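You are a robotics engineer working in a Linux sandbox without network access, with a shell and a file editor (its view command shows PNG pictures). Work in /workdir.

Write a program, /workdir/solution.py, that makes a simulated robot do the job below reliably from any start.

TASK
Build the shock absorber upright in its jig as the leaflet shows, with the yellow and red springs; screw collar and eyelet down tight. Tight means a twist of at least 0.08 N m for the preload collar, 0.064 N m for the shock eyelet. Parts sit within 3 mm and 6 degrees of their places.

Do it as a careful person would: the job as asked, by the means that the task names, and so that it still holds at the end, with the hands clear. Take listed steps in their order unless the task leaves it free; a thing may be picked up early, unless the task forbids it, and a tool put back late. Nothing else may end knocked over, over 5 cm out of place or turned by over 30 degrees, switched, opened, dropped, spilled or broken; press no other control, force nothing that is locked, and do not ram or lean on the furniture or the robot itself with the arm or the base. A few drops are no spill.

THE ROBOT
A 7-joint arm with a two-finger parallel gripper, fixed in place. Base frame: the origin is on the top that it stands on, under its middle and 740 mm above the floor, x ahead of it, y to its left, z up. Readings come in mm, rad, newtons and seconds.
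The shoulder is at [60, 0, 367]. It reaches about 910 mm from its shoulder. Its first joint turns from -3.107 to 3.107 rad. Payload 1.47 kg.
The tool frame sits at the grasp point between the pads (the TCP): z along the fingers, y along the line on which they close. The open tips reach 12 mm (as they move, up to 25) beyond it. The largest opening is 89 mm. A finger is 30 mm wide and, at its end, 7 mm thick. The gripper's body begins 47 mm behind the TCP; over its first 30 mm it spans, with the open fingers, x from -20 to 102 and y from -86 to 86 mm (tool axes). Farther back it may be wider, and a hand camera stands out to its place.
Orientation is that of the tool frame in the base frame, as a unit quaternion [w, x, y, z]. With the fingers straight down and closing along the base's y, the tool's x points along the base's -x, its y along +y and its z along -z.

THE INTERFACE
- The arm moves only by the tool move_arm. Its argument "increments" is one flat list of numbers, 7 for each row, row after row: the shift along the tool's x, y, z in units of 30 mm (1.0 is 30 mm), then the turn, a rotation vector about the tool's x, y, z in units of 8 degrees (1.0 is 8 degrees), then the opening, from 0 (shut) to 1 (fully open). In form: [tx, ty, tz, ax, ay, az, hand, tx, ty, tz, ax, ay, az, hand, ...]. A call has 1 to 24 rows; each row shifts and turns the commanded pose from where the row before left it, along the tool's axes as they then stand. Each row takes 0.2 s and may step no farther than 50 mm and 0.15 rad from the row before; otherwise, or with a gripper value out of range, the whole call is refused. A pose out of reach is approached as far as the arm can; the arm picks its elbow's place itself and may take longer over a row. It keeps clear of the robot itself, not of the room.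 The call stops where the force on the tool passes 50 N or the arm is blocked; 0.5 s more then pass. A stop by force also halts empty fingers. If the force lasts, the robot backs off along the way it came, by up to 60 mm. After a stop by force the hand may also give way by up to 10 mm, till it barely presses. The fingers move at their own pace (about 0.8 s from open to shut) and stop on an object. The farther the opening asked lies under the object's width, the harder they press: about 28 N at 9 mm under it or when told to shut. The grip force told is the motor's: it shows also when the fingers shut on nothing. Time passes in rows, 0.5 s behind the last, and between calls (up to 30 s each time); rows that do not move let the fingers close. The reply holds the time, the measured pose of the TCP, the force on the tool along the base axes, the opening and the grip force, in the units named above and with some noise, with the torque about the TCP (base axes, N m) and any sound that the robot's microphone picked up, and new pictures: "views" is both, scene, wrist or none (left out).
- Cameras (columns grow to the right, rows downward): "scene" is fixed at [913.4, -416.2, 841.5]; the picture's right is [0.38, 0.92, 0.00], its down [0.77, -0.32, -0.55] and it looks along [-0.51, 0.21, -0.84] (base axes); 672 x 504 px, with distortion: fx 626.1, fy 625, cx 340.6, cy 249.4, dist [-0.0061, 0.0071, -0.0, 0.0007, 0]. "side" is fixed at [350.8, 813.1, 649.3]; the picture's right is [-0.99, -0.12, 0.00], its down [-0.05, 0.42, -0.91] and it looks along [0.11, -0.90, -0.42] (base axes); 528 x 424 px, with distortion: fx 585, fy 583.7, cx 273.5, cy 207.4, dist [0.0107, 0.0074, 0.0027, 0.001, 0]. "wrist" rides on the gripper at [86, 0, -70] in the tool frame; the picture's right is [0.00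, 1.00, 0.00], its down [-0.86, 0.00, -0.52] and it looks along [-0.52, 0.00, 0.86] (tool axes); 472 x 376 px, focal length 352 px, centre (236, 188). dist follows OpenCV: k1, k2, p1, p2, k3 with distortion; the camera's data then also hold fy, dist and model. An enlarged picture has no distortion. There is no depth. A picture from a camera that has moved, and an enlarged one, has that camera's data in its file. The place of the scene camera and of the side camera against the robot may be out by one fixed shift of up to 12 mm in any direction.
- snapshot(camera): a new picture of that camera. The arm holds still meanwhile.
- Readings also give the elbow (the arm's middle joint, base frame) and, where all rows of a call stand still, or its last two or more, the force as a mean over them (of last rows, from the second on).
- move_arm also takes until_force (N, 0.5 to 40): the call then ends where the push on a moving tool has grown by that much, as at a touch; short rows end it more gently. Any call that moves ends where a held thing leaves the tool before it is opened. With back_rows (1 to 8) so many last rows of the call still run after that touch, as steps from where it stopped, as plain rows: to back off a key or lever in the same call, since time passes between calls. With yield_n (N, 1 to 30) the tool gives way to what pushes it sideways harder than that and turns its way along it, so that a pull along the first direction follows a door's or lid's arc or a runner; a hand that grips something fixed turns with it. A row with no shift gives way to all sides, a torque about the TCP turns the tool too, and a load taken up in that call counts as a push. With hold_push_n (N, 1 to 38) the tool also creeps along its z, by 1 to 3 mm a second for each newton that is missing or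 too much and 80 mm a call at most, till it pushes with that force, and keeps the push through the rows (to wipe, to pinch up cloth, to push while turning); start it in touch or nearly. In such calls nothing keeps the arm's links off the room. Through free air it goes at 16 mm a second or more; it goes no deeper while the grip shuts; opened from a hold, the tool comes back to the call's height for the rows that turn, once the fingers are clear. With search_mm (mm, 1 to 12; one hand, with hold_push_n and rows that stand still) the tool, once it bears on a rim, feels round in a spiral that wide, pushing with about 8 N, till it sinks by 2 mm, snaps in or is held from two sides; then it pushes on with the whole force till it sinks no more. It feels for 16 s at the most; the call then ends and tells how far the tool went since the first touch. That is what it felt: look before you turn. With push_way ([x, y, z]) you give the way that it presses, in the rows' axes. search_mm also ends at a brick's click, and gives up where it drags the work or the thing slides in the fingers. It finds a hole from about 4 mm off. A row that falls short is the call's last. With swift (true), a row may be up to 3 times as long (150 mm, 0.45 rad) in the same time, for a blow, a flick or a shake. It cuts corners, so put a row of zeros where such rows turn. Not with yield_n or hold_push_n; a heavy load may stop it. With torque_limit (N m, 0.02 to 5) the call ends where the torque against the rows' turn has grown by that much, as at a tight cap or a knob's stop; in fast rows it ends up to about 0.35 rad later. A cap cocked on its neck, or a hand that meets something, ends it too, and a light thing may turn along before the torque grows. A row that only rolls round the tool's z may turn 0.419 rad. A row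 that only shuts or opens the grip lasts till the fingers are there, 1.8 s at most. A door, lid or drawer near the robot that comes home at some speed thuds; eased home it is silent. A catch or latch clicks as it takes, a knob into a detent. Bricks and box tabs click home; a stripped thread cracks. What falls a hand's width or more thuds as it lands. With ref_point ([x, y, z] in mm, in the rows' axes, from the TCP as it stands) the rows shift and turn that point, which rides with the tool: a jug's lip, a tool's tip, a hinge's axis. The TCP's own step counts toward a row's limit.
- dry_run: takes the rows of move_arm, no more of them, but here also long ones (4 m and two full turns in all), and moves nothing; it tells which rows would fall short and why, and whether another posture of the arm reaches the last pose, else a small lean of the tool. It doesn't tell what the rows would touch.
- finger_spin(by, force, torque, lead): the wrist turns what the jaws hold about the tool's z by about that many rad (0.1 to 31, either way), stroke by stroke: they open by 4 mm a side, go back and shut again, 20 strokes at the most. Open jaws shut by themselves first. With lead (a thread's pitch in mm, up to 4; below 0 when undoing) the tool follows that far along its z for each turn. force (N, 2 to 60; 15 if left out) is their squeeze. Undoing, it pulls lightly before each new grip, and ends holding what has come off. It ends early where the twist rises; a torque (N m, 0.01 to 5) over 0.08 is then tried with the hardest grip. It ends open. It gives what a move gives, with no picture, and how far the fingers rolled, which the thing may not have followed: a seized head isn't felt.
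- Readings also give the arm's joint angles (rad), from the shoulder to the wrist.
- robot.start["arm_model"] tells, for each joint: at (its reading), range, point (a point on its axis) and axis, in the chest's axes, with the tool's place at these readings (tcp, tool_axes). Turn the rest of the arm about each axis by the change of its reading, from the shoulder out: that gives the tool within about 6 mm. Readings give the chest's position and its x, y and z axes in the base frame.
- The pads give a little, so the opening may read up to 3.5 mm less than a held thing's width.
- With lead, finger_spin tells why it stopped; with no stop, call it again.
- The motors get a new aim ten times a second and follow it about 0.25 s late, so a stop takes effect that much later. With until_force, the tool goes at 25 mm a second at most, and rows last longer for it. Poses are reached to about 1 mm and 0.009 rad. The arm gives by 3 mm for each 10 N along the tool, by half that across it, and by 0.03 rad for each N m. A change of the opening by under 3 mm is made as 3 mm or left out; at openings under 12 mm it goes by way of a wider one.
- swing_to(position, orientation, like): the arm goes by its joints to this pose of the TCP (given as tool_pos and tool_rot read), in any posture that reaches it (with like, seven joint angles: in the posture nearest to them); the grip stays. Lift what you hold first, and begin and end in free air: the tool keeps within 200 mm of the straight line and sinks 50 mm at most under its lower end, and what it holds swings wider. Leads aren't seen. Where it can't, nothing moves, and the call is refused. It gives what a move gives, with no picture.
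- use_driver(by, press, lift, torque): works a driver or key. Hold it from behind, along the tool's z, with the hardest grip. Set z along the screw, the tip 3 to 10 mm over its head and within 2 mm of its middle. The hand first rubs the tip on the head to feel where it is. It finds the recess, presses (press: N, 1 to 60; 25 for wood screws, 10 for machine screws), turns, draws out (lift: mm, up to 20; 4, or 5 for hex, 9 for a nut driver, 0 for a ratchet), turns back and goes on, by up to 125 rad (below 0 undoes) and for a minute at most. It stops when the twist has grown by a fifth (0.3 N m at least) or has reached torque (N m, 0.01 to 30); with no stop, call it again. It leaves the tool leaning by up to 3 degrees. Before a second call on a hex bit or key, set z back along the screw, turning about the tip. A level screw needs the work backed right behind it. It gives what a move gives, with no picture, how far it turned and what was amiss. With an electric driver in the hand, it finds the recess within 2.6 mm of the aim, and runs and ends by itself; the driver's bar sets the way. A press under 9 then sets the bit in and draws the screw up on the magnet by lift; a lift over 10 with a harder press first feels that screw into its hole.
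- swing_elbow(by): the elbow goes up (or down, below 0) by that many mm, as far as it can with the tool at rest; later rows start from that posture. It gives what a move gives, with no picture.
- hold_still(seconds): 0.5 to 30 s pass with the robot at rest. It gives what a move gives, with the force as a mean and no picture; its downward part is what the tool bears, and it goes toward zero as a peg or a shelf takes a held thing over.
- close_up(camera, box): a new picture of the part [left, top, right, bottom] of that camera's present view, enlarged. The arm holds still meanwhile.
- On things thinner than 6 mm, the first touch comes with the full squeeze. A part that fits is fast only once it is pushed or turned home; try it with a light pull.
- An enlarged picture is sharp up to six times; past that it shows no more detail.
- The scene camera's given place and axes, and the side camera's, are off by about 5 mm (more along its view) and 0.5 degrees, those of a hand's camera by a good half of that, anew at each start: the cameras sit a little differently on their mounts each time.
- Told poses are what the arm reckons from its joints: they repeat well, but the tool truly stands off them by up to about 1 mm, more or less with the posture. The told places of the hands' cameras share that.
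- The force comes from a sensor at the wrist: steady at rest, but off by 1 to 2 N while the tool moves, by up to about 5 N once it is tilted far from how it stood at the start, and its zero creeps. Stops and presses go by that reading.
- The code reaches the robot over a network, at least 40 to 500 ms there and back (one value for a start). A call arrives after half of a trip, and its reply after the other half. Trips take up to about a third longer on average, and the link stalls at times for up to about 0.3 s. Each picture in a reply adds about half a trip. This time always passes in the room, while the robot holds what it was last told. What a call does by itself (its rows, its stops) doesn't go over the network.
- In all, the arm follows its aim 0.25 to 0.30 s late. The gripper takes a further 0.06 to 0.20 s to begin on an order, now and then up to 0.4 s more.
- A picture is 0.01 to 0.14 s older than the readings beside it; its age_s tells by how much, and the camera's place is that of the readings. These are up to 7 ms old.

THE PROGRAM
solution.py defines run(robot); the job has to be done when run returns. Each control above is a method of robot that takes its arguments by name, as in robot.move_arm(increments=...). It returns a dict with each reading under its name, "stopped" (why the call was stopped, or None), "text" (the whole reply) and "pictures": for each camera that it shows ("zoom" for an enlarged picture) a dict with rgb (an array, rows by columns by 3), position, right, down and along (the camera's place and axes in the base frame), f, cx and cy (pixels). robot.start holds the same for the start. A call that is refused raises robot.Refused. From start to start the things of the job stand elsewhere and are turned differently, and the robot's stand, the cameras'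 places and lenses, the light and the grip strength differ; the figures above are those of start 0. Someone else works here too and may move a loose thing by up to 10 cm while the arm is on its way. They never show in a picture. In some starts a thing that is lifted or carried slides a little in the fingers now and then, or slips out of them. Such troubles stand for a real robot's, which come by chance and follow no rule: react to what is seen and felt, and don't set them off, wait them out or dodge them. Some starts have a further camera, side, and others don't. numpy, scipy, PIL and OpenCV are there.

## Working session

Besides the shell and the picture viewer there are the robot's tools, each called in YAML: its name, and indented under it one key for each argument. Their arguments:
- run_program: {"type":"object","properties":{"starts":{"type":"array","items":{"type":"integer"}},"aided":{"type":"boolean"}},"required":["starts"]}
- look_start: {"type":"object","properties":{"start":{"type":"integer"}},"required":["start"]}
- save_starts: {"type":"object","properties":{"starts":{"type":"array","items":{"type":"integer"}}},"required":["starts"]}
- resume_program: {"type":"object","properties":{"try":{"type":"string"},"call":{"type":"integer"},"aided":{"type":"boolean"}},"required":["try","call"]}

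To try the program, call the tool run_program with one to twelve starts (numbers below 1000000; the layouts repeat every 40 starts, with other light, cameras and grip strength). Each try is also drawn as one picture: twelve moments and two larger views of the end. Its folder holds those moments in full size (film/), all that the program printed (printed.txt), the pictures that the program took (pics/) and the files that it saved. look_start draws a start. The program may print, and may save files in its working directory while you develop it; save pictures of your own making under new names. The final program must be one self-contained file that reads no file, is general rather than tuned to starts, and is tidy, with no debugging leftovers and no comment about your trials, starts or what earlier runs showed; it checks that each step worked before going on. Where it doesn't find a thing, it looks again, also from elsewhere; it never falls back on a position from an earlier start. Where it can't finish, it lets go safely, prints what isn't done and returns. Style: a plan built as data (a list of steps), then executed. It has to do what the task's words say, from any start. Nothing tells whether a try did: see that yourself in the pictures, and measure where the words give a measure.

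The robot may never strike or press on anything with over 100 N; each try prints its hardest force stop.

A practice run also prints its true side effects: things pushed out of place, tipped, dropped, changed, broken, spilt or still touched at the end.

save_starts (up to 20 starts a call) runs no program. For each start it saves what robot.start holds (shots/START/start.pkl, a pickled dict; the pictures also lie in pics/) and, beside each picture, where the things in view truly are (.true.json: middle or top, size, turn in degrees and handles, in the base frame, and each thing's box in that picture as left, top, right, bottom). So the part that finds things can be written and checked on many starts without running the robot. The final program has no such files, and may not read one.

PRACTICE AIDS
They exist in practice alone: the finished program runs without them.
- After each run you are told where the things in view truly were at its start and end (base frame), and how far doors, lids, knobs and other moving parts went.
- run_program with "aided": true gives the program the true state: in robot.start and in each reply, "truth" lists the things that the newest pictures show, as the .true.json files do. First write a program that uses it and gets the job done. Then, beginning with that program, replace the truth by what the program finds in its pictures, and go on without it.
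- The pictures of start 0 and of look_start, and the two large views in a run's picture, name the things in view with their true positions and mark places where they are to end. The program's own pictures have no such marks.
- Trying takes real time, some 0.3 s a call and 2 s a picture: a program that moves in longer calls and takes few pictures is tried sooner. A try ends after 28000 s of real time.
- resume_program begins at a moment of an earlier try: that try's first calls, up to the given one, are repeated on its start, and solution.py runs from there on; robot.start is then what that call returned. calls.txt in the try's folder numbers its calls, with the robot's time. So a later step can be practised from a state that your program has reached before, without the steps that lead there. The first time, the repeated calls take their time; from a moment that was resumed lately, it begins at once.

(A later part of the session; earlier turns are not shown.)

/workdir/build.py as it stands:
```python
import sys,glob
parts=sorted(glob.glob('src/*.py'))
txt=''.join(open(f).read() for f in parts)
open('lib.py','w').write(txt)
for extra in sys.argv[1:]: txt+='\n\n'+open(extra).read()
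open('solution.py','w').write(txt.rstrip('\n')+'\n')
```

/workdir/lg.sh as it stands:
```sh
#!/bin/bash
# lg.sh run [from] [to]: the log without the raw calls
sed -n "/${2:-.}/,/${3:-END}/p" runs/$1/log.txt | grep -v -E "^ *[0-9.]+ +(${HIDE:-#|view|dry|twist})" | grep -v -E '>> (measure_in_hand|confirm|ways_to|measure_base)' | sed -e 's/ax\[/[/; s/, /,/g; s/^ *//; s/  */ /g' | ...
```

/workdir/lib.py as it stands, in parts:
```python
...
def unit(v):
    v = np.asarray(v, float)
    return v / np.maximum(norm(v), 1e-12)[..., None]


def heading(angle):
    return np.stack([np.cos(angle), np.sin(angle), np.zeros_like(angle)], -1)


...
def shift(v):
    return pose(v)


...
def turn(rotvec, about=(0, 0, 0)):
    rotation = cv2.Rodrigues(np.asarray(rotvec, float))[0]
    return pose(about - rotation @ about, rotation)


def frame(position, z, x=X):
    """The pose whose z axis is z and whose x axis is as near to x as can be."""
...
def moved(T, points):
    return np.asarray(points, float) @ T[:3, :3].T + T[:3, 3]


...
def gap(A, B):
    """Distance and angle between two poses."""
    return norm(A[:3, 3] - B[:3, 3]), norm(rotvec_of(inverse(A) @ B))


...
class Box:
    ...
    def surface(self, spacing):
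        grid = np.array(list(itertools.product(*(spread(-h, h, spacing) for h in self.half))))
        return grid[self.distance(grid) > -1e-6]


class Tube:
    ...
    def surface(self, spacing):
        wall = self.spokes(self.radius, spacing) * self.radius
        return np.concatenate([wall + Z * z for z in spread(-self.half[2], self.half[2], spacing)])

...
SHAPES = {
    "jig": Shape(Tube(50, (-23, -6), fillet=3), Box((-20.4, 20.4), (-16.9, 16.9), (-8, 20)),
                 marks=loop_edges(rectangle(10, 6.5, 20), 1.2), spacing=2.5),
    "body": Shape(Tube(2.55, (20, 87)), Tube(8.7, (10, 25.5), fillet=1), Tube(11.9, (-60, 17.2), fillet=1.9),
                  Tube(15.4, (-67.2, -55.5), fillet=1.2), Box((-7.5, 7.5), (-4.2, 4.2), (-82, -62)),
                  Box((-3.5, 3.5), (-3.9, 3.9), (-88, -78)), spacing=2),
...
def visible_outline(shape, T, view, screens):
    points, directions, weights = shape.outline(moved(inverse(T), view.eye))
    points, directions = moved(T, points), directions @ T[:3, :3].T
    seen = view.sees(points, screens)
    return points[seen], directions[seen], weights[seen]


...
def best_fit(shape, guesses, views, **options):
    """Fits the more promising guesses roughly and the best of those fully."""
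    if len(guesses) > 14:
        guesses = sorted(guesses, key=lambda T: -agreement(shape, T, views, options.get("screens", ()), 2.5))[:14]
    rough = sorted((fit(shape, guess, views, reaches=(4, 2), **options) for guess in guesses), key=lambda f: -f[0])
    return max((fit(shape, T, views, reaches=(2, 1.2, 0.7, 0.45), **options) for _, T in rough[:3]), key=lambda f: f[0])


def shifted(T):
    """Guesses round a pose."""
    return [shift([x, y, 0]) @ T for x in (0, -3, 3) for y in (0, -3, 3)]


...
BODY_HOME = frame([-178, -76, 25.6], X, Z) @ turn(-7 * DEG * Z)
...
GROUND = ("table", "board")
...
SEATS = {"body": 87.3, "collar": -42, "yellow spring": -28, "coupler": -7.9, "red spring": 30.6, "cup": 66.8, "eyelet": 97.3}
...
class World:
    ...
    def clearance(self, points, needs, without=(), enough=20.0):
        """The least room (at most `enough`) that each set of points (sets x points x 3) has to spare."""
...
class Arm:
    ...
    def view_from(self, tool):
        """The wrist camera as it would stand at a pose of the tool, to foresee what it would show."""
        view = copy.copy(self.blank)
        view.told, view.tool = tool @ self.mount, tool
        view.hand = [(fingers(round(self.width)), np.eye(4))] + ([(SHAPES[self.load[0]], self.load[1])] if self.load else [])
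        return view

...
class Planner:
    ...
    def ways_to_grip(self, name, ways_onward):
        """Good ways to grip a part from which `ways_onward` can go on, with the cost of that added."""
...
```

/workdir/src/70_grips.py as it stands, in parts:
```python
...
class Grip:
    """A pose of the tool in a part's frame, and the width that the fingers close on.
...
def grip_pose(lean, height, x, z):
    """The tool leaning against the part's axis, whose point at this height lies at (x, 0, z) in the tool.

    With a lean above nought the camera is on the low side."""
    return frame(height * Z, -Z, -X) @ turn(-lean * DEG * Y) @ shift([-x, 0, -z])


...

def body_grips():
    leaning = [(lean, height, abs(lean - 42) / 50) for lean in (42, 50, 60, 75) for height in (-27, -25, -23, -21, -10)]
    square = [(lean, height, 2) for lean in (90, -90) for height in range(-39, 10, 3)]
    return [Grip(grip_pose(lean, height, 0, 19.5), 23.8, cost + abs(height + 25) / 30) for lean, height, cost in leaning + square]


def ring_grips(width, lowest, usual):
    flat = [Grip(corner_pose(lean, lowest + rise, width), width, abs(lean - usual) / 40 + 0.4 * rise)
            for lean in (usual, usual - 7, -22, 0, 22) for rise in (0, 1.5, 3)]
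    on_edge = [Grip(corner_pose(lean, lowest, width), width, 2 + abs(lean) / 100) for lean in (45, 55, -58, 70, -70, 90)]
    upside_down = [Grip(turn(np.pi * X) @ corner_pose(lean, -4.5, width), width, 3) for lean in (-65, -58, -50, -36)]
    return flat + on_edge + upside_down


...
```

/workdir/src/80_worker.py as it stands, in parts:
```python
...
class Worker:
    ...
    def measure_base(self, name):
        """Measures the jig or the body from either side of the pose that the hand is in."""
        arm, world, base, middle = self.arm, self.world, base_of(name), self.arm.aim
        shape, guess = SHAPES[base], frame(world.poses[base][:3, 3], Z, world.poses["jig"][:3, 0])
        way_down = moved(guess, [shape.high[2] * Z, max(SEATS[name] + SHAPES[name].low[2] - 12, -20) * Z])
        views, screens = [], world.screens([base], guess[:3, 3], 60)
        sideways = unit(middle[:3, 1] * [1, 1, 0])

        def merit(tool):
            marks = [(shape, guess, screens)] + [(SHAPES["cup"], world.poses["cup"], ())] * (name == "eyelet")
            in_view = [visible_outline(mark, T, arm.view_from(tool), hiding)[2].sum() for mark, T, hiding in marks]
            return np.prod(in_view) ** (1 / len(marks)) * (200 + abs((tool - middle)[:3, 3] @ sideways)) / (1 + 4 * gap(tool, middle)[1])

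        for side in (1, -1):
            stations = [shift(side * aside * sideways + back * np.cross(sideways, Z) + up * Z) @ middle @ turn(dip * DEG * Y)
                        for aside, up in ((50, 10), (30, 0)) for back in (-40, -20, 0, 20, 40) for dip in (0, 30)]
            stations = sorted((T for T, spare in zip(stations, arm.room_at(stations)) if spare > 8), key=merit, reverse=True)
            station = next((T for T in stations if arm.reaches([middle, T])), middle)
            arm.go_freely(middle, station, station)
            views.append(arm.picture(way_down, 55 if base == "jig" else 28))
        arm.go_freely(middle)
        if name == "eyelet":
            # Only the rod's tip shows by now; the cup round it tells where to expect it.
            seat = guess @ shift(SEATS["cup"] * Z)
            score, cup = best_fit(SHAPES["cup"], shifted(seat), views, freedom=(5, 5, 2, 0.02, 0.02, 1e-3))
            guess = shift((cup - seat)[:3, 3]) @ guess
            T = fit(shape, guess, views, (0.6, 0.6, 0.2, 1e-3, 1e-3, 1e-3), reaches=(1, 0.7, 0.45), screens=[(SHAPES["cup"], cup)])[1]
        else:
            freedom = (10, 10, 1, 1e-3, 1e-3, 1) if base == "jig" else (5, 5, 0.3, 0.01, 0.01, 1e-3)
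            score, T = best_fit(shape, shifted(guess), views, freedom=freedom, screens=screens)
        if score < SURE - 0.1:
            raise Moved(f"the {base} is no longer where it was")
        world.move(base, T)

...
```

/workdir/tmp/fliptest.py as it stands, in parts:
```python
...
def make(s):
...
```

run_program:
  starts: [10,1,37,36,50,51,54,55,56,57]
  aided: true

```text
start 10: the program ran to its end; ended at 1973 s after 1102 calls; force stops 0; side effects: none; picture: runs/037_start10/film.png
truly, at the start (base frame, mm): shock body middle [678.0, 286.0, 26.0], turned -90.0 degrees; short spring middle [649.0, 48.0, 22.0], turned 29.0 degrees; spring coupler middle [507.0, 67.0, 15.0], turned 63.0 degrees; long red spring middle [535.0, 320.0, 43.0], turned -29.0 degrees; spring cup middle [240.0, 279.0, 15.0], turned 6.0 degrees; preload collar middle [689.0, 348.0, 15.0], turned 27.0 degrees; shock eyelet middle [481.0, 341.0, 14.0], turned 13.0 degrees; long green spring middle [290.0, 150.0, 43.0], turned 180.0 degrees; shock kit board middle [500.0, 210.0, 12.0], turned 180.0 degrees; shock jig middle [500.0, 175.0, 28.0], turned 180.0 degrees
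truly, at the end (base frame, mm): shock body middle [501.0, 176.0, 115.0], turned -3.0 degrees; short spring middle [501.0, 176.0, 87.0], turned 2.0 degrees; spring coupler middle [501.0, 176.0, 107.0], turned 62.0 degrees; long red spring middle [501.0, 175.0, 145.0], turned 140.0 degrees; spring cup middle [650.0, 108.0, 15.0], turned -102.0 degrees; preload collar middle [501.0, 176.0, 67.0], turned 50.0 degrees; shock eyelet middle [482.0, 341.0, 14.0], turned 13.0 degrees; shock jig middle [501.0, 176.0, 28.0], turned 180.0 degrees; shock leaflet middle [565.0, -132.0, 133.0], turned -177.0 degrees; shock kit board middle [500.0, 210.0, 12.0], turned 180.0 degrees
{'yellow spring': 'swing', 'body': 'above', 'red spring': 'swing', 'eyelet': 'above'}
Trouble: the body does not sit in the fingers as it should.
Trouble: the yellow spring slipped out of the fingers.
Trouble: the red spring slipped out of the fingers.
Trouble: 'cup'.
Trouble: 'cup'.
Trouble: 'cup'.
Trouble: 'cup'.
Trouble: 'cup'.
Trouble: 'cup'.
Trouble: 'cup'.
Not done: put the spring cup on; see how the jig is turned; put the eyelet on; screw the eyelet down tight; take the hand away.

start 1: the program ran to its end; ended at 2554 s after 1568 calls; force stops 0; side effects: none; picture: runs/037_start1/film.png
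truly, at the start (base frame, mm): shock body middle [678.0, 186.0, 26.0], turned -90.0 degrees; short spring middle [415.0, 274.0, 22.0], turned -87.0 degrees; spring coupler middle [519.0, -21.0, 15.0], turned -38.0 degrees; long red spring middle [295.0, -12.0, 43.0], turned 62.0 degrees; spring cup middle [334.0, 251.0, 15.0], turned -134.0 degrees; preload collar middle [764.0, 254.0, 15.0], turned -180.0 degrees; shock eyelet middle [422.0, 15.0, 14.0], turned 43.0 degrees; long green spring middle [290.0, 50.0, 43.0], turned 180.0 degrees; shock kit board middle [500.0, 110.0, 12.0], turned 180.0 degrees
truly, at the end (base frame, mm): shock body middle [499.0, 75.0, 115.0], turned 177.0 degrees; short spring middle [499.0, 75.0, 87.0], turned -113.0 degrees; spring coupler middle [499.0, 75.0, 107.0], turned 87.0 degrees; long red spring middle [499.0, 74.0, 145.0], turned -129.0 degrees; spring cup middle [689.0, 29.0, 15.0], turned 132.0 degrees; preload collar middle [499.0, 75.0, 67.0], turned -147.0 degrees; shock eyelet middle [420.0, 15.0, 14.0], turned 44.0 degrees; shock jig middle [499.0, 76.0, 28.0], turned 180.0 degrees; shock leaflet middle [517.0, -211.0, 133.0], turned 176.0 degrees; shock kit board middle [500.0, 110.0, 12.0], turned 180.0 degrees
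{'body': 'swing', 'eyelet': 'swing', 'red spring': 'swing', 'coupler': 'swing'}
Trouble: the body slipped out of the fingers.
Trouble: there is no grip by which the body can be put on.
Trouble: there is no grip by which the body can be put on.
Trouble: the collar slipped out of the fingers.
Trouble: the coupler slipped out of the fingers.
Trouble: the red spring slipped out of the fingers.
Trouble: the red spring slipped out of the fingers.
Trouble: the red spring slipped out of the fingers.
Trouble: 'cup'.
Trouble: 'cup'.
Trouble: 'cup'.
Trouble: 'cup'.
Trouble: the cup slipped out of the fingers.
Trouble: 'cup'.
Trouble: 'cup'.
Not done: put the spring cup on; see how the jig is turned; put the eyelet on; screw the eyelet down tight; take the hand away.

start 37: the program ran to its end; ended at 2262 s after 1116 calls; force stops 0; side effects: none; picture: runs/037_start37/film.png
truly, at the start (base frame, mm): shock body middle [578.0, 186.0, 26.0], turned -90.0 degrees; short spring middle [598.0, -57.0, 22.0], turned -86.0 degrees; spring coupler middle [460.0, -16.0, 15.0], turned -62.0 degrees; long red spring middle [547.0, 34.0, 43.0], turned 41.0 degrees; spring cup middle [305.0, -32.0, 15.0], turned -103.0 degrees; preload collar middle [444.0, 242.0, 15.0], turned -74.0 degrees; shock eyelet middle [303.0, 285.0, 6.0], turned 28.0 degrees; shock kit board middle [400.0, 110.0, 12.0], turned 180.0 degrees; shock jig middle [400.0, 75.0, 28.0], turned 180.0 degrees; long green spring middle [190.0, 50.0, 43.0], turned 180.0 degrees
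truly, at the end (base frame, mm): shock body middle [399.0, 75.0, 115.0], turned 176.0 degrees; short spring middle [399.0, 75.0, 87.0], turned -59.0 degrees; spring coupler middle [399.0, 76.0, 107.0], turned -38.0 degrees; long red spring middle [399.0, 76.0, 145.0], turned 65.0 degrees; spring cup middle [550.0, 9.0, 15.0], turned -55.0 degrees; preload collar middle [399.0, 75.0, 67.0], turned -154.0 degrees; shock eyelet middle [303.0, 285.0, 6.0], turned 28.0 degrees; shock jig middle [399.0, 75.0, 28.0], turned 179.0 degrees; shock leaflet middle [416.0, -234.0, 133.0], turned -177.0 degrees; shock kit board middle [400.0, 110.0, 12.0], turned 180.0 degrees
{'collar': 'invert', 'coupler': 'swing', 'yellow spring': 'above', 'eyelet': 'above'}
Trouble: the fingers did not close on the collar as they should.
Trouble: the collar slipped out of the fingers.
Trouble: the yellow spring slipped out of the fingers.
Trouble: the coupler slipped out of the fingers.
Trouble: 'cup'.
Trouble: 'cup'.
Trouble: 'cup'.
Trouble: 'cup'.
Trouble: 'cup'.
Trouble: 'cup'.
Trouble: 'cup'.
Not done: put the spring cup on; see how the jig is turned; put the eyelet on; screw the eyelet down tight; take the hand away.

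start 36: the program ran to its end; ended at 1998 s after 1257 calls; force stops 0; side effects: none; picture: runs/037_start36/film.png
truly, at the start (base frame, mm): shock body middle [628.0, 286.0, 26.0], turned -90.0 degrees; short spring middle [609.0, 47.0, 22.0], turned -17.0 degrees; spring coupler middle [659.0, 119.0, 15.0], turned -63.0 degrees; long red spring middle [133.0, 244.0, 18.0], turned 91.0 degrees; spring cup middle [500.0, 53.0, 12.0], turned -179.0 degrees; preload collar middle [655.0, 352.0, 15.0], turned 57.0 degrees; shock eyelet middle [432.0, 339.0, 14.0], turned -121.0 degrees; shock leaflet middle [484.0, -125.0, 133.0], turned -177.0 degrees
truly, at the end (base frame, mm): shock body middle [450.0, 176.0, 115.0], turned 179.0 degrees; short spring middle [450.0, 176.0, 87.0], turned 7.0 degrees; spring coupler middle [449.0, 177.0, 107.0], turned -53.0 degrees; long red spring middle [449.0, 177.0, 145.0], turned 112.0 degrees; spring cup middle [600.0, 109.0, 15.0], turned 119.0 degrees; preload collar middle [450.0, 176.0, 67.0], turned -52.0 degrees; shock eyelet middle [432.0, 339.0, 14.0], turned -120.0 degrees; shock jig middle [449.0, 176.0, 28.0], turned 179.0 degrees; shock leaflet middle [484.0, -125.0, 133.0], turned -177.0 degrees; shock kit board middle [450.0, 210.0, 12.0], turned 180.0 degrees
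{'coupler': 'swing', 'body': 'swing', 'collar': 'invert', 'cup': 'invert'}
Trouble: the body slipped out of the fingers.
Trouble: the collar slipped out of the fingers.
Trouble: the collar slipped out of the fingers.
Trouble: the collar slipped out of the fingers.
Trouble: the coupler slipped out of the fingers.
Trouble: the cup slipped out of the fingers.
Trouble: 'cup'.
Trouble: 'cup'.
Trouble: 'cup'.
Trouble: 'cup'.
Trouble: 'cup'.
Trouble: 'cup'.
Not done: put the spring cup on; see how the jig is turned; put the eyelet on; screw the eyelet down tight; take the hand away.

start 50: the program ran to its end; ended at 2092 s after 1075 calls; force stops 0; side effects: none; picture: runs/037_start50/film.png
truly, at the start (base frame, mm): shock body middle [678.0, 286.0, 26.0], turned -90.0 degrees; short spring middle [649.0, 48.0, 22.0], turned 29.0 degrees; spring coupler middle [507.0, 67.0, 15.0], turned 63.0 degrees; long red spring middle [535.0, 320.0, 43.0], turned -29.0 degrees; spring cup middle [240.0, 279.0, 15.0], turned 6.0 degrees; preload collar middle [689.0, 348.0, 15.0], turned 27.0 degrees; shock eyelet middle [481.0, 341.0, 14.0], turned 13.0 degrees; long green spring middle [290.0, 150.0, 43.0], turned 180.0 degrees; shock kit board middle [500.0, 210.0, 12.0], turned 180.0 degrees; shock jig middle [500.0, 175.0, 28.0], turned 180.0 degrees
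truly, at the end (base frame, mm): shock body middle [499.0, 177.0, 115.0], turned 179.0 degrees; short spring middle [499.0, 177.0, 87.0], turned 124.0 degrees; spring coupler middle [500.0, 176.0, 107.0], turned -139.0 degrees; long red spring middle [500.0, 175.0, 145.0], turned -47.0 degrees; spring cup middle [649.0, 110.0, 15.0], turned -87.0 degrees; preload collar middle [499.0, 177.0, 67.0], turned 67.0 degrees; shock eyelet middle [481.0, 341.0, 14.0], turned 13.0 degrees; shock jig middle [499.0, 176.0, 28.0], turned 179.0 degrees; shock leaflet middle [565.0, -132.0, 133.0], turned -177.0 degrees; shock kit board middle [500.0, 210.0, 12.0], turned 180.0 degrees
{'coupler': 'swing', 'eyelet': 'swing', 'yellow spring': 'swing', 'red spring': 'swing'}
Trouble: the yellow spring slipped out of the fingers.
Trouble: the coupler slipped out of the fingers.
Trouble: the red spring slipped out of the fingers.
Trouble: the fingers did not close on the cup as they should.
Trouble: 'cup'.
Trouble: 'cup'.
Trouble: the cup slipped out of the fingers.
Trouble: 'cup'.
Trouble: 'cup'.
Trouble: 'cup'.
Not done: put the spring cup on; see how the jig is turned; put the eyelet on; screw the eyelet down tight; take the hand away.

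start 51: the program ran to its end; ended at 1574 s after 1009 calls; force stops 0; side effects: none; picture: runs/037_start51/film.png
truly, at the start (base frame, mm): shock body middle [678.0, 86.0, 26.0], turned -90.0 degrees; short spring middle [395.0, -131.0, 26.0], turned 151.0 degrees; spring coupler middle [689.0, -100.0, 15.0], turned 127.0 degrees; long red spring middle [264.0, 81.0, 43.0], turned -129.0 degrees; spring cup middle [305.0, -125.0, 15.0], turned 56.0 degrees; preload collar middle [500.0, 132.0, 15.0], turned -127.0 degrees; shock eyelet middle [433.0, 174.0, 6.0], turned -79.0 degrees; shock jig middle [500.0, -25.0, 28.0], turned 180.0 degrees; shock kit board middle [500.0, 10.0, 12.0], turned 180.0 degrees; long green spring middle [290.0, -50.0, 43.0], turned 180.0 degrees
truly, at the end (base frame, mm): shock body middle [500.0, -25.0, 115.0], turned 179.0 degrees; short spring middle [500.0, -24.0, 87.0], turned 72.0 degrees; spring coupler middle [500.0, -25.0, 107.0], turned 157.0 degrees; long red spring middle [499.0, -25.0, 145.0], turned 1.0 degrees; spring cup middle [551.0, 110.0, 15.0], turned -24.0 degrees; preload collar middle [500.0, -25.0, 67.0], turned 134.0 degrees; shock eyelet middle [433.0, 174.0, 6.0], turned -79.0 degrees; shock jig middle [501.0, -24.0, 28.0], turned 180.0 degrees; shock kit board middle [500.0, 10.0, 12.0], turned 180.0 degrees; long green spring middle [290.0, -50.0, 43.0], turned 180.0 degrees
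{'yellow spring': 'swing', 'collar': 'invert', 'coupler': 'above', 'cup': 'above'}
Trouble: the collar slipped out of the fingers.
Trouble: the yellow spring slipped out of the fingers.
Trouble: the coupler slipped out of the fingers.
Trouble: 'cup'.
Trouble: 'cup'.
Trouble: 'cup'.
Trouble: 'cup'.
Trouble: 'cup'.
Trouble: the cup slipped out of the fingers.
Trouble: 'cup'.
Not done: put the spring cup on; see how the jig is turned; put the eyelet on; screw the eyelet down tight; take the hand away.

start 54: the simulator could not run this start; take another

start 55: the program ran to its end; ended at 2000 s after 1247 calls; force stops 0; side effects: none; picture: runs/037_start55/film.png
truly, at the start (base frame, mm): shock body middle [628.0, 86.0, 26.0], turned -90.0 degrees; short spring middle [397.0, -149.0, 23.0], turned -82.0 degrees; spring coupler middle [570.0, -31.0, 15.0], turned 44.0 degrees; long red spring middle [537.0, 151.0, 43.0], turned 115.0 degrees; spring cup middle [406.0, 127.0, 15.0], turned -129.0 degrees; preload collar middle [510.0, -126.0, 15.0], turned 56.0 degrees; shock eyelet middle [317.0, 159.0, 14.0], turned -78.0 degrees; shock leaflet middle [361.0, -326.0, 133.0], turned 173.0 degrees; shock jig middle [450.0, -25.0, 28.0], turned 180.0 degrees; shock kit board middle [450.0, 10.0, 12.0], turned 180.0 degrees; long green spring middle [240.0, -50.0, 43.0], turned 180.0 degrees
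truly, at the end (base frame, mm): shock body middle [449.0, -25.0, 115.0], turned 179.0 degrees; short spring middle [449.0, -25.0, 87.0], turned -94.0 degrees; spring coupler middle [449.0, -25.0, 107.0], turned 53.0 degrees; long red spring middle [448.0, -25.0, 145.0], turned -70.0 degrees; spring cup middle [601.0, -91.0, 15.0], turned 149.0 degrees; preload collar middle [449.0, -25.0, 67.0], turned -45.0 degrees; shock eyelet middle [317.0, 159.0, 14.0], turned -78.0 degrees; shock jig middle [449.0, -25.0, 28.0], turned 180.0 degrees; shock kit board middle [450.0, 10.0, 12.0], turned 180.0 degrees; shock leaflet middle [361.0, -326.0, 133.0], turned 173.0 degrees
{'red spring': 'swing', 'collar': 'invert', 'yellow spring': 'swing', 'body': 'swing'}
Trouble: the body slipped out of the fingers.
Trouble: the collar slipped out of the fingers.
Trouble: the yellow spring slipped out of the fingers.
Trouble: the red spring slipped out of the fingers.
Trouble: the red spring slipped out of the fingers.
Trouble: 'cup'.
Trouble: 'cup'.
Trouble: 'cup'.
Trouble: 'cup'.
Trouble: 'cup'.
Trouble: 'cup'.
Trouble: 'cup'.
Not done: put the spring cup on; see how the jig is turned; put the eyelet on; screw the eyelet down tight; take the hand away.

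start 56: the program ran to its end; ended at 2036 s after 1094 calls; force stops 0; side effects: none; picture: runs/037_start56/film.png
truly, at the start (base frame, mm): shock body middle [678.0, 236.0, 26.0], turned -90.0 degrees; short spring middle [581.0, 23.0, 26.0], turned 91.0 degrees; spring coupler middle [756.0, 317.0, 12.0], turned 147.0 degrees; long red spring middle [396.0, 63.0, 43.0], turned -163.0 degrees; spring cup middle [343.0, 185.0, 15.0], turned -54.0 degrees; preload collar middle [670.0, 308.0, 15.0], turned 19.0 degrees; shock eyelet middle [269.0, 189.0, 14.0], turned -116.0 degrees; long green spring middle [290.0, 100.0, 43.0], turned 180.0 degrees; shock kit board middle [500.0, 160.0, 12.0], turned 180.0 degrees; shock jig middle [500.0, 125.0, 28.0], turned 180.0 degrees
truly, at the end (base frame, mm): shock body middle [500.0, 125.0, 115.0], turned 176.0 degrees; short spring middle [500.0, 125.0, 87.0], turned 95.0 degrees; spring coupler middle [500.0, 125.0, 107.0], turned 48.0 degrees; long red spring middle [500.0, 124.0, 145.0], turned -171.0 degrees; spring cup middle [628.0, 68.0, 15.0], turned -72.0 degrees; preload collar middle [500.0, 125.0, 67.0], turned 131.0 degrees; shock eyelet middle [269.0, 189.0, 14.0], turned -116.0 degrees; shock jig middle [500.0, 125.0, 28.0], turned 178.0 degrees; shock kit board middle [500.0, 160.0, 12.0], turned 180.0 degrees; shock leaflet middle [389.0, -146.0, 133.0], turned 179.0 degrees; long green spring middle [290.0, 100.0, 43.0], turned 180.0 degrees
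{'cup': 'swing', 'coupler': 'swing', 'collar': 'invert', 'eyelet': 'above'}
Trouble: the collar slipped out of the fingers.
Trouble: the coupler slipped out of the fingers.
Trouble: the cup slipped out of the fingers.
Trouble: 'cup'.
Trouble: 'cup'.
Trouble: 'cup'.
Trouble: 'cup'.
Trouble: 'cup'.
Trouble: the cup slipped out of the fingers.
Not done: put the spring cup on; see how the jig is turned; put the eyelet on; screw the eyelet down tight; take the hand away.

start 57: the program ran to its end; ended at 1941 s after 1168 calls; force stops 0; side effects: none; picture: runs/037_start57/film.png
truly, at the start (base frame, mm): shock body middle [611.0, -348.0, 26.0], turned -135.0 degrees; short spring middle [614.0, -269.0, 26.0], turned -141.0 degrees; spring coupler middle [272.0, -218.0, 15.0], turned -134.0 degrees; long red spring middle [323.0, -351.0, 43.0], turned -86.0 degrees; spring cup middle [384.0, -457.0, 11.0], turned 110.0 degrees; preload collar middle [441.0, -419.0, 15.0], turned 139.0 degrees; shock eyelet middle [392.0, -37.0, 14.0], turned -38.0 degrees; long green spring middle [240.0, -170.0, 43.0], turned 135.0 degrees
truly, at the end (base frame, mm): shock body middle [407.0, -301.0, 115.0], turned 133.0 degrees; short spring middle [407.0, -301.0, 87.0], turned -136.0 degrees; spring coupler middle [406.0, -301.0, 107.0], turned -88.0 degrees; long red spring middle [406.0, -301.0, 145.0], turned -48.0 degrees; spring cup middle [494.0, -452.0, 15.0], turned 120.0 degrees; preload collar middle [407.0, -301.0, 67.0], turned 127.0 degrees; shock eyelet middle [392.0, -37.0, 14.0], turned -38.0 degrees; shock jig middle [407.0, -301.0, 28.0], turned 135.0 degrees; shock kit board middle [431.0, -276.0, 12.0], turned 135.0 degrees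; shock leaflet middle [160.0, -482.0, 133.0], turned 146.0 degrees
{'red spring': 'swing', 'collar': 'swing', 'eyelet': 'swing', 'coupler': 'swing'}
Trouble: the collar slipped out of the fingers.
Trouble: the coupler slipped out of the fingers.
Trouble: the fingers did not close on the red spring as they should.
Trouble: the red spring slipped out of the fingers.
Trouble: 'cup'.
Trouble: 'cup'.
Trouble: 'cup'.
Trouble: 'cup'.
Trouble: 'cup'.
Trouble: 'cup'.
Trouble: 'cup'.
Not done: put the spring cup on; see how the jig is turned; put the eyelet on; screw the eyelet down tight; take the hand away.
```

```bash
cd /workdir; python3 - <<'E'
def sub(f,a,b,n=1):
    s=open(f).read(); assert s.count(a)==n,(f,a,s.count(a)); open(f,'w').write(s.replace(a,b))
f='src/80_worker.py'
sub(f,'''        sideways = unit(middle[:3, 1] * [1, 1, 0])

        def merit(tool):
            marks = [(shape, guess, screens)] + [(SHAPES["cup"], world.poses["cup"], ())] * (name == "eyelet")
            in_view = [visible_outline(mark, T, arm.view_from(tool), hiding)[2].sum() for mark, T, hiding in marks]
            return np.prod(in_view) ** (1 / len(marks)) * (200 + abs((tool - middle)[:3, 3] @ sideways)) / (1 + 4 * gap(tool, middle)[1])
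''','''        sideways, cup_seat = unit(middle[:3, 1] * [1, 1, 0]), guess @ shift(SEATS["cup"] * Z)

        def merit(tool):
            view = arm.view_from(tool)
            in_view = visible_outline(shape, guess, view, screens)[2].sum()
            if name == "eyelet":
                in_view = np.sqrt(in_view * visible_outline(SHAPES["cup"], cup_seat, view, ())[2].sum())
            return in_view * (200 + abs((tool - middle)[:3, 3] @ sideways)) / (1 + 4 * gap(tool, middle)[1])
''')
sub(f,'''            seat = guess @ shift(SEATS["cup"] * Z)
            score, cup = best_fit(SHAPES["cup"], shifted(seat), views, freedom=(5, 5, 2, 0.02, 0.02, 1e-3))
            guess = shift((cup - seat)[:3, 3]) @ guess
''','''            score, cup = best_fit(SHAPES["cup"], shifted(cup_seat), views, freedom=(5, 5, 2, 0.02, 0.02, 1e-3))
            guess = shift((cup - cup_seat)[:3, 3]) @ guess
''')
E
W=175 ./lg.sh 037_start10 . '>> assemble:collar' | grep -E "!! |>> (pick|set_down)|entered|letgo|(fit|best|rec) body|best jig" | cut -c1-170 | sed -n 1,26p; echo;  W=175 ./lg.sh 037_start1 . '>> assemble:collar' | grep -E "!! (INJ|assemble)|>> (pick|set_down)|entered|letgo|best jig|options" | cut -c1-150 | head -60
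```

```text
67.6 rec body 0.68 [677.0,285.3,24.4] [-1.0,0.002,0.001] yaw89.3 1.2s TRUE [678.0,286.0,26.0] tilt90 yaw-90.0
105.6 rec body 0.69 [677.7,285.5,25.7] [-1.0,-0.001,-0.002] yaw91.2 1.0s TRUE [678.0,286.0,26.0] tilt90 yaw-90.0
116.8 >> pick:body
128.4 entered cost 3.23 of 12 last [690.1,285.5,38.7] [0.745,0.0,-0.668] yaw0.0 x [0.67,0.0,0.74] [(0.07,42),39.8]
129.9 fit body 0.76 [677.4,286.1,25.7] [-1.0,-0.001,-0.002] yaw91.3 d [-0.28,0.59,-0.0] r [-0.0,-0.0,0.05] TRUE [678.0,286.0,26.0] tilt90 yaw-90.0
141.2 fit body 0.77 [-18.8,-0.2,-1.3] [-0.665,-0.001,-0.747] yaw-9.9 d [-0.29,-0.22,-0.32] r [-1.02,-0.27,-0.87] TRUE [678.0,286.0,101.0] tilt90 yaw-93.0
141.2 best body 0.78 [-20.3,-0.3,0.5] [-0.682,-0.003,-0.732] yaw-12.2 1.1s
151.2 entered cost 0.37 of 2 last [512.6,172.4,100.8] [-0.66,0.086,-0.747] yaw-7.3 x [0.74,-0.09,-0.67] []
158.0 best jig 0.89 [499.4,174.2,28.1] [0.002,0.002,1.0] yaw0.1 0.7s
160.1 !! INJECTED drop body [509.1,176.9,147.2]
164.2 fit body 0.26 [-19.5,0.1,-2.3] [-0.695,-0.008,-0.719] yaw-10.3 d [-0.62,0.26,-0.95] r [-0.28,2.29,0.25] TRUE [505.0,175.0,115.0] tilt4 yaw-178.0
164.2 best body 0.37 [-11.8,-0.9,11.5] [-0.773,-0.037,-0.634] yaw-32.5 1.1s
164.2 !! measure_in_hand the body does not sit in the fingers as it should
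164.2 !! put_on the body does not sit in the fingers as it should
164.2 !! assemble the body does not sit in the fingers as it should
169.2 >> set_down:
175.8 entered cost 1.92 of 28 last [688.1,183.1,40.5] [0.0,0.695,-0.719] yaw90.0 x [0.0,0.72,0.69] []
184.0 letgo body [688.2,168.5,27.2] [-0.003,-0.998,0.067] yaw152.0 height -87.8
218.3 rec body 0.30 [700.3,236.5,14.2] [0.152,0.978,-0.141] yaw154.2 4.2s TRUE [696.0,213.0,21.0] tilt93 yaw169.0
218.3 rec body 0.63 [695.9,211.5,20.1] [-0.127,-0.991,-0.035] yaw174.8 5.5s TRUE [696.0,213.0,21.0] tilt93 yaw169.0
218.3 rec body 0.30 [679.7,273.8,22.1] [0.077,-0.996,-0.039] yaw-149.4 5.8s TRUE [696.0,213.0,21.0] tilt93 yaw169.0
218.3 rec body 0.63 [695.9,211.5,20.1] [-0.127,-0.991,-0.035] yaw174.8 5.4s TRUE [696.0,213.0,21.0] tilt93 yaw169.0
258.0 rec body 0.68 [695.7,211.3,20.2] [-0.131,-0.99,-0.043] yaw169.7 1.0s TRUE [696.0,213.0,21.0] tilt93 yaw169.0
269.0 rec body 0.67 [695.7,211.1,20.1] [-0.128,-0.991,-0.044] yaw-10.2 1.0s TRUE [696.0,213.0,21.0] tilt93 yaw169.0
278.6 >> pick:body
287.9 entered cost 2.92 of 3 last [696.2,215.2,39.2] [0.039,0.298,-0.954] yaw82.6 x [0.12,0.95,0.3] [(1.16,75),39.8]

131.3 options 12 1.7s
131.3 >> pick:body
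140.2 entered cost 3.12 of 12 last [690.2,186.1,38.8] [0.739,0.0,-0.674] yaw0.0 x [0.67,0.0,0.74] [(0.07,42),39.8]
156.4 !! INJECTED drop body [646.7,120.8,190.5]
159.3 !! assemble the body slipped out of the fingers
245.4 options 0 3.0s
245.4 options 5 3.4s
245.4 >> pick:body
256.3 entered cost 3.15 of 5 last [610.8,8.2,40.2] [0.184,-0.244,-0.952] yaw-53.0 x [0.57,-0.76,0.31] [(0.66,75),39.8]
267.6 >> set_down:
272.2 entered cost 0.94 of 48 last [674.2,13.3,45.1] [-0.147,-0.147,-0.978] yaw-135.0 x [-0.69,-0.69,0.21] []
279.3 letgo body [688.7,28.6,27.1] [0.712,0.699,0.071] yaw-24.5 height -88.2
289.8 options 0 2.9s
289.8 options 4 2.9s
289.8 >> pick:body
301.7 entered cost 2.14 of 4 last [676.8,15.9,40.4] [-0.216,-0.213,-0.953] yaw-135.5 x [-0.68,-0.67,0.3] [(0.66,75),39.8]
313.1 >> set_down:
317.1 entered cost 0.83 of 48 last [673.5,13.0,44.7] [-0.147,-0.147,-0.978] yaw-135.0 x [-0.69,-0.69,0.21] []
324.3 letgo body [689.4,29.4,26.8] [0.707,0.704,0.062] yaw-28.7 height -88.5
335.1 options 0 3.4s
335.1 options 4 3.1s
335.1 >> pick:body
347.6 entered cost 2.14 of 4 last [676.8,17.0,40.3] [-0.214,-0.217,-0.952] yaw-134.6 x [-0.67,-0.68,0.3] [(0.66,75),39.8]
359.0 >> set_down:
362.9 entered cost 0.82 of 48 last [674.0,13.5,44.5] [-0.147,-0.147,-0.978] yaw-135.0 x [-0.69,-0.69,0.21] []
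370.0 letgo body [688.8,28.7,26.9] [0.707,0.705,0.058] yaw-28.7 height -88.4
380.6 !! assemble there is no grip by which the body can be put on
459.1 options 0 2.8s
459.1 options 4 2.6s
459.1 >> pick:body
470.8 entered cost 2.17 of 4 last [676.4,15.9,40.0] [-0.213,-0.212,-0.954] yaw-135.2 x [-0.68,-0.67,0.3] [(0.66,75),39.8]
482.2 >> set_down:
485.9 entered cost 0.87 of 48 last [674.0,12.9,44.3] [-0.147,-0.147,-0.978] yaw-135.0 x [-0.69,-0.69,0.21] []
492.9 letgo body [689.4,28.6,27.1] [0.707,0.704,0.068] yaw-27.1 height -88.2
503.6 options 0 2.9s
503.6 options 4 3.0s
503.6 >> pick:body
515.5 entered cost 2.14 of 4 last [676.7,16.1,40.2] [-0.214,-0.214,-0.953] yaw-135.0 x [-0.67,-0.67,0.3] [(0.66,75),39.8]
526.9 >> set_down:
530.8 entered cost 0.82 of 48 last [674.7,12.9,44.4] [-0.147,-0.147,-0.978] yaw-135.0 x [-0.69,-0.69,0.21] []
537.9 letgo body [689.9,29.4,26.8] [0.701,0.711,0.059] yaw152.0 height -88.5
548.5 options 0 3.1s
548.5 options 4 2.8s
548.5 >> pick:body
560.5 entered cost 2.14 of 4 last [677.8,16.5,39.6] [-0.214,-0.214,-0.953] yaw-135.0 x [-0.67,-0.67,0.3] [(0.66,75),39.8]
571.7 >> set_down:
575.7 entered cost 0.83 of 48 last [674.3,13.2,44.2] [-0.147,-0.147,-0.978] yaw-135.0 x [-0.69,-0.69,0.21] []
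582.9 letgo body [689.9,29.3,26.2] [0.709,0.704,0.053] yaw149.8 height -89.1
593.5 !! assemble there is no grip by which the body can be put on
669.1 options 0 3.1s
669.1 options 4 2.8s
669.1 >> pick:body
681.3 entered cost 2.17 of 4 last [677.2,16.5,39.9] [-0.213,-0.214,-0.953] yaw-134.9 x [-0.67,-0.68,0.3] [(0.66,75),39.8]
692.6 >> set_down:
696.5 entered cost 0.80 of 48 last [674.4,12.7,44.6] [-0.147,-0.147,-0.978] yaw-135.0 x [-0.69,-0.69,0.21] []
703.6 letgo body [689.6,28.6,26.5] [0.707,0.705,0.058] yaw150.8 height -88.8
714.1 options 0 2.9s
714.1 options 4 2.6s
714.1 >> pick:body
725.7 entered cost 2.14 of 4 last [677.0,16.1,39.8] [-0.214,-0.214,-0.953] yaw-135.0 x [-0.67,-0.67,0.3] [(0.66,75),39.8]
```

```bash
cd /workdir; python3 - <<'E'
def sub(f,a,b,n=1):
    s=open(f).read(); assert s.count(a)==n,(f,a,s.count(a)); open(f,'w').write(s.replace(a,b))
f='src/70_grips.py'
s=open(f).read(); a=s.index('def body_grips'); b=s.index('def ring_grips')
s=s[:a]+'''def body_grips():
    deep = [(lean, height, 0, abs(lean - 42) / 50) for lean in (42, 50, 60, 75) for height in (-27, -25, -23, -21, -10)]
    shallow = [(lean, height, -7, 0.4 + abs(lean - 42) / 50) for lean in (42, 55) for height in (-31, -25, -19, -10)]
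    square = [(lean, height, 0, 2) for lean in (90, -90) for height in range(-39, 10, 3)]
    return [Grip(grip_pose(lean, height, x, 19.5), 23.8, cost + abs(height + 25) / 30)
            for lean, height, x, cost in deep + shallow + square]


'''+s[b:]
open(f,'w').write(s)
E
python3 build.py; cat > tmp/t4.py <<'E'
import sys; sys.path.insert(0,'.'); sys.path.insert(0,'tmp')
from fliptest import *
_watch=__import__('signal').alarm(560)
rng=np.random.default_rng(int(sys.argv[1]))
for s in range(int(sys.argv[1]),16,2):
    w=make(s); w.world.stack.pop(); P=w.world.poses; line='%2d'%s
    P['body']=P['board']@BODY_HOME
    r=w.planner.ways_to_grip('body',w.planner.ways_to_seat); line+=' home %d %.2f |'%(lean(r[0].detail[0]),r[0].detail[0].cost)
    k=0
    for _ in range(200):
        p=moved(P['board'],[[rng.uniform(-250,0),rng.uniform(-110,110),20.5]])[0]
        T=frame(p,heading(rng.uniform(0,6.3))-0.045*Z)@turn(rng.uniform(0,3.2)*Z)
        if w.world.clearance(moved(T,SHAPES['body'].surface(6))[None],np.zeros(len(SHAPES['body'].surface(6))),['body',*GROUND])[0]<1: continue
        P['body']=T; r=w.planner.ways_to_grip('body',w.planner.ways_to_seat)
        if r: line+=' %d(%.1f)'%(lean(r[0].detail[0]),r[0].detail[0].cost)
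        else: line+=' down%d'%len(w.planner.ways_to_grip('body',w.planner.ways_to_set_down))
        k+=1
        if k==9: break
    print(line,flush=True)
E
OMP_NUM_THREADS=1 python3 tmp/t4.py 0 > tmp/a.txt & OMP_NUM_THREADS=1 python3 tmp/t4.py 1 > tmp/b.txt; wait; cat tmp/a.txt tmp/b.txt
```

```text
 0 home 42 0.40 | -90(3.1) 42(0.4) 75(1.2) 42(0.4) 42(0.4) down12 42(0.4) 42(0.4) 55(0.7)
 2 home 42 0.40 | 55(0.7) -90(3.1) down4 -90(2.0) 75(1.2) 42(0.4) 55(0.7) 75(0.7) 55(0.7)
 4 home 42 0.40 | 75(0.7) 42(0.4) 42(0.4) 42(0.9) 42(0.4) 42(0.4) 90(3.1) -90(2.8) 55(0.7)
 6 home 42 0.40 | 42(0.4) -90(2.3) 42(0.6) 55(0.9) 42(0.4) 55(0.7) 42(0.9) 42(0.4) 75(0.8)
 8 home 42 0.40 | 42(0.4) 42(0.6) 42(0.4) 55(0.7) 75(0.7) 42(0.4) 55(0.9) down4 55(0.7)
10 home 42 0.40 | down0 42(0.4) 42(0.6) -90(2.0) 42(0.4) 42(0.4) 42(0.4) 55(0.7) 75(1.2)
12 home 42 0.40 | 55(0.9) 42(0.4) 42(0.4) 42(0.4) 42(0.4) -90(2.5) -90(2.4) down0 42(0.4)
14 home 42 0.40 | down2 42(0.4) 42(0.4) 42(0.4) down24 42(0.9) down0 42(0.6) 42(0.4)
 1 home 42 0.40 | 55(0.7) 55(1.2) 42(0.4) 42(0.4) 42(0.4) 42(0.4) 42(0.4) 42(0.4) 75(1.2)
 3 home 42 0.40 | 55(0.7) 42(0.4) 42(0.4) 55(0.7) 42(0.6) 55(0.7) 42(0.6) 42(0.6) 42(0.4)
 5 home 42 0.40 | 42(0.4) 42(0.4) 75(1.2) 55(0.7) 55(0.9) 42(0.4) 42(0.4) 42(0.4) 42(0.9)
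 7 home 42 0.40 | 42(0.4) 75(1.2) 42(0.4) 42(0.4) 55(0.7) 42(0.4) 42(0.4) 55(0.7) 42(0.4)
 9 home 42 0.40 | 42(0.4) 42(0.4) 42(0.9) 42(0.4) 42(0.4) 75(0.8) 75(1.2) 55(0.7) 42(0.4)
11 home 42 0.40 | 42(0.4) 42(0.4) 42(0.9) 42(0.9) 75(1.2) 75(0.8) 42(0.4) 55(0.7) 55(0.7)
13 home 42 0.40 | 42(0.4) 42(0.4) 42(0.6) 42(0.6) 55(0.7) 42(0.4) 42(0.4) 55(0.7) 42(0.4)
15 home 42 0.40 | 55(0.9) down2 42(0.4) 55(0.9) 42(0.9) 55(0.7) 42(0.9) 90(3.1) 42(0.4)
```

```bash
cd /workdir; sed -i 's|deep = \[(lean, height, 0, abs(lean - 42) / 50)|deep = [(lean, height, 0, (lean - 42) ** 2 / 700)|; s|shallow = \[(lean, height, -7, 0.4 + abs(lean - 42) / 50)|shallow = [(lean, height, -7, 1 + (lean - 42) ** 2 / 700)|; s|square = \[(lean, height, 0, 2)|square = [(lean, height, 0, 2.5)|' src/70_grips.py; python3 build.py; cat > tmp/t5.py <<'E'
import sys; sys.path.insert(0,'.'); sys.path.insert(0,'tmp')
from fliptest import *
_watch=__import__('signal').alarm(560)
for s in range(int(sys.argv[1]),39,2):
    if s==19: continue
    w=make(s); w.world.stack.pop(); P=w.world.poses; line='%2d'%s
    P['body']=P['board']@BODY_HOME
    r=w.planner.ways_to_grip('body',w.planner.ways_to_seat); seen=[]
    for o in r:
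        k=(lean(o.detail[0]),round(float(o.detail[0].cost),2))
        if k not in [x[0] for x in seen]: seen.append((k,round(float(o.cost),2)))
    print(line,seen[:4],flush=True)
E
OMP_NUM_THREADS=1 python3 tmp/t5.py 0 > tmp/a.txt & OMP_NUM_THREADS=1 python3 tmp/t5.py 1 > tmp/b.txt; wait; cat tmp/a.txt tmp/b.txt | head -40
```

```text
 0 [((42, 0.07), 2.52), ((42, 0.0), 2.58), ((50, 0.16), 2.83), ((50, 0.09), 2.83)]
 2 [((42, 0.07), 2.25), ((42, 0.0), 2.31), ((50, 0.16), 2.55), ((50, 0.09), 2.56)]
 4 [((42, 0.07), 2.47), ((42, 0.0), 2.53), ((50, 0.16), 2.76), ((50, 0.09), 2.76)]
 6 [((42, 0.07), 2.47), ((42, 0.0), 2.53), ((50, 0.16), 2.74), ((50, 0.09), 2.75)]
 8 [((42, 0.07), 2.43), ((42, 0.0), 2.49), ((50, 0.16), 2.75), ((50, 0.09), 2.75)]
10 [((42, 0.07), 2.32), ((42, 0.0), 2.39), ((50, 0.16), 2.65), ((50, 0.09), 2.65)]
12 [((42, 0.07), 2.49), ((42, 0.0), 2.55), ((50, 0.16), 2.81), ((50, 0.09), 2.82)]
14 [((42, 0.07), 2.51), ((42, 0.0), 2.58), ((50, 0.16), 2.84), ((50, 0.09), 2.84)]
16 [((42, 0.07), 2.43), ((42, 0.0), 2.49), ((50, 0.16), 2.71), ((50, 0.09), 2.72)]
18 [((42, 0.07), 2.42), ((42, 0.0), 2.48), ((50, 0.16), 2.51), ((50, 0.09), 2.52)]
20 [((42, 0.07), 2.54), ((42, 0.0), 2.61), ((50, 0.16), 2.82), ((50, 0.09), 2.83)]
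22 [((42, 0.07), 2.3), ((42, 0.0), 2.36), ((50, 0.16), 2.43), ((50, 0.09), 2.44)]
24 [((42, 0.07), 2.48), ((42, 0.0), 2.54), ((50, 0.16), 2.56), ((50, 0.09), 2.56)]
26 [((42, 0.07), 2.86), ((42, 0.0), 2.93), ((42, 1.0), 3.47), ((60, 0.53), 3.76)]
28 [((42, 0.07), 2.5), ((42, 0.0), 2.56), ((50, 0.16), 2.78), ((50, 0.09), 2.79)]
30 [((42, 0.07), 2.37), ((42, 0.0), 2.44), ((50, 0.16), 2.71), ((50, 0.09), 2.72)]
32 [((42, 0.07), 2.14), ((42, 0.0), 2.2), ((50, 0.16), 2.28), ((50, 0.09), 2.29)]
34 [((42, 0.07), 2.28), ((42, 0.0), 2.34), ((50, 0.16), 2.38), ((50, 0.09), 2.38)]
36 [((42, 0.07), 2.0), ((42, 0.0), 2.06), ((50, 0.16), 2.14), ((50, 0.09), 2.15)]
38 [((42, 0.07), 2.37), ((42, 0.0), 2.44), ((50, 0.16), 2.47), ((50, 0.09), 2.48)]
 1 [((42, 0.07), 2.46), ((42, 0.0), 2.52), ((50, 0.16), 2.69), ((50, 0.09), 2.7)]
 3 [((42, 0.07), 2.4), ((42, 0.0), 2.46), ((50, 0.09), 2.65), ((50, 0.16), 2.65)]
 5 [((42, 0.07), 2.36), ((42, 0.0), 2.42), ((50, 0.16), 2.46), ((50, 0.09), 2.47)]
 7 [((42, 0.07), 2.39), ((42, 0.0), 2.45), ((50, 0.16), 2.49), ((50, 0.09), 2.5)]
 9 [((42, 0.07), 2.59), ((42, 0.0), 2.65), ((50, 0.16), 2.83), ((50, 0.09), 2.83)]
11 [((42, 0.07), 2.58), ((42, 0.0), 2.63), ((50, 0.16), 2.93), ((50, 0.09), 2.94)]
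13 [((42, 0.07), 2.37), ((42, 0.0), 2.43), ((50, 0.16), 2.51), ((50, 0.09), 2.52)]
15 [((42, 0.07), 2.47), ((50, 0.09), 2.58), ((50, 0.16), 2.58), ((50, 0.22), 2.94)]
17 [((42, 0.07), 2.29), ((42, 0.0), 2.35), ((50, 0.16), 2.6), ((50, 0.09), 2.61)]
21 [((42, 0.07), 2.64), ((42, 0.0), 2.7), ((50, 0.16), 2.71), ((50, 0.09), 2.72)]
23 [((42, 0.07), 2.53), ((42, 0.0), 2.59), ((50, 0.16), 2.77), ((50, 0.09), 2.78)]
25 [((42, 0.07), 2.26), ((42, 0.0), 2.32), ((50, 0.16), 2.45), ((50, 0.09), 2.45)]
27 [((42, 0.07), 2.37), ((42, 0.0), 2.44), ((50, 0.16), 2.69), ((50, 0.09), 2.7)]
29 [((42, 0.07), 2.32), ((42, 0.0), 2.38), ((50, 0.16), 2.55), ((50, 0.09), 2.56)]
31 [((42, 0.07), 2.31), ((42, 0.0), 2.37), ((50, 0.16), 2.63), ((50, 0.09), 2.63)]
33 [((42, 0.07), 2.23), ((42, 0.0), 2.29), ((50, 0.16), 2.36), ((50, 0.09), 2.36)]
35 [((42, 0.07), 2.32), ((42, 0.0), 2.38), ((50, 0.16), 2.45), ((50, 0.09), 2.46)]
37 [((42, 0.07), 2.22), ((42, 0.0), 2.28), ((50, 0.16), 2.43), ((50, 0.09), 2.44)]
```

```bash
cd /workdir; python3 build.py dev/hooks.py dev/drops.py
```

```text
(no output)
```

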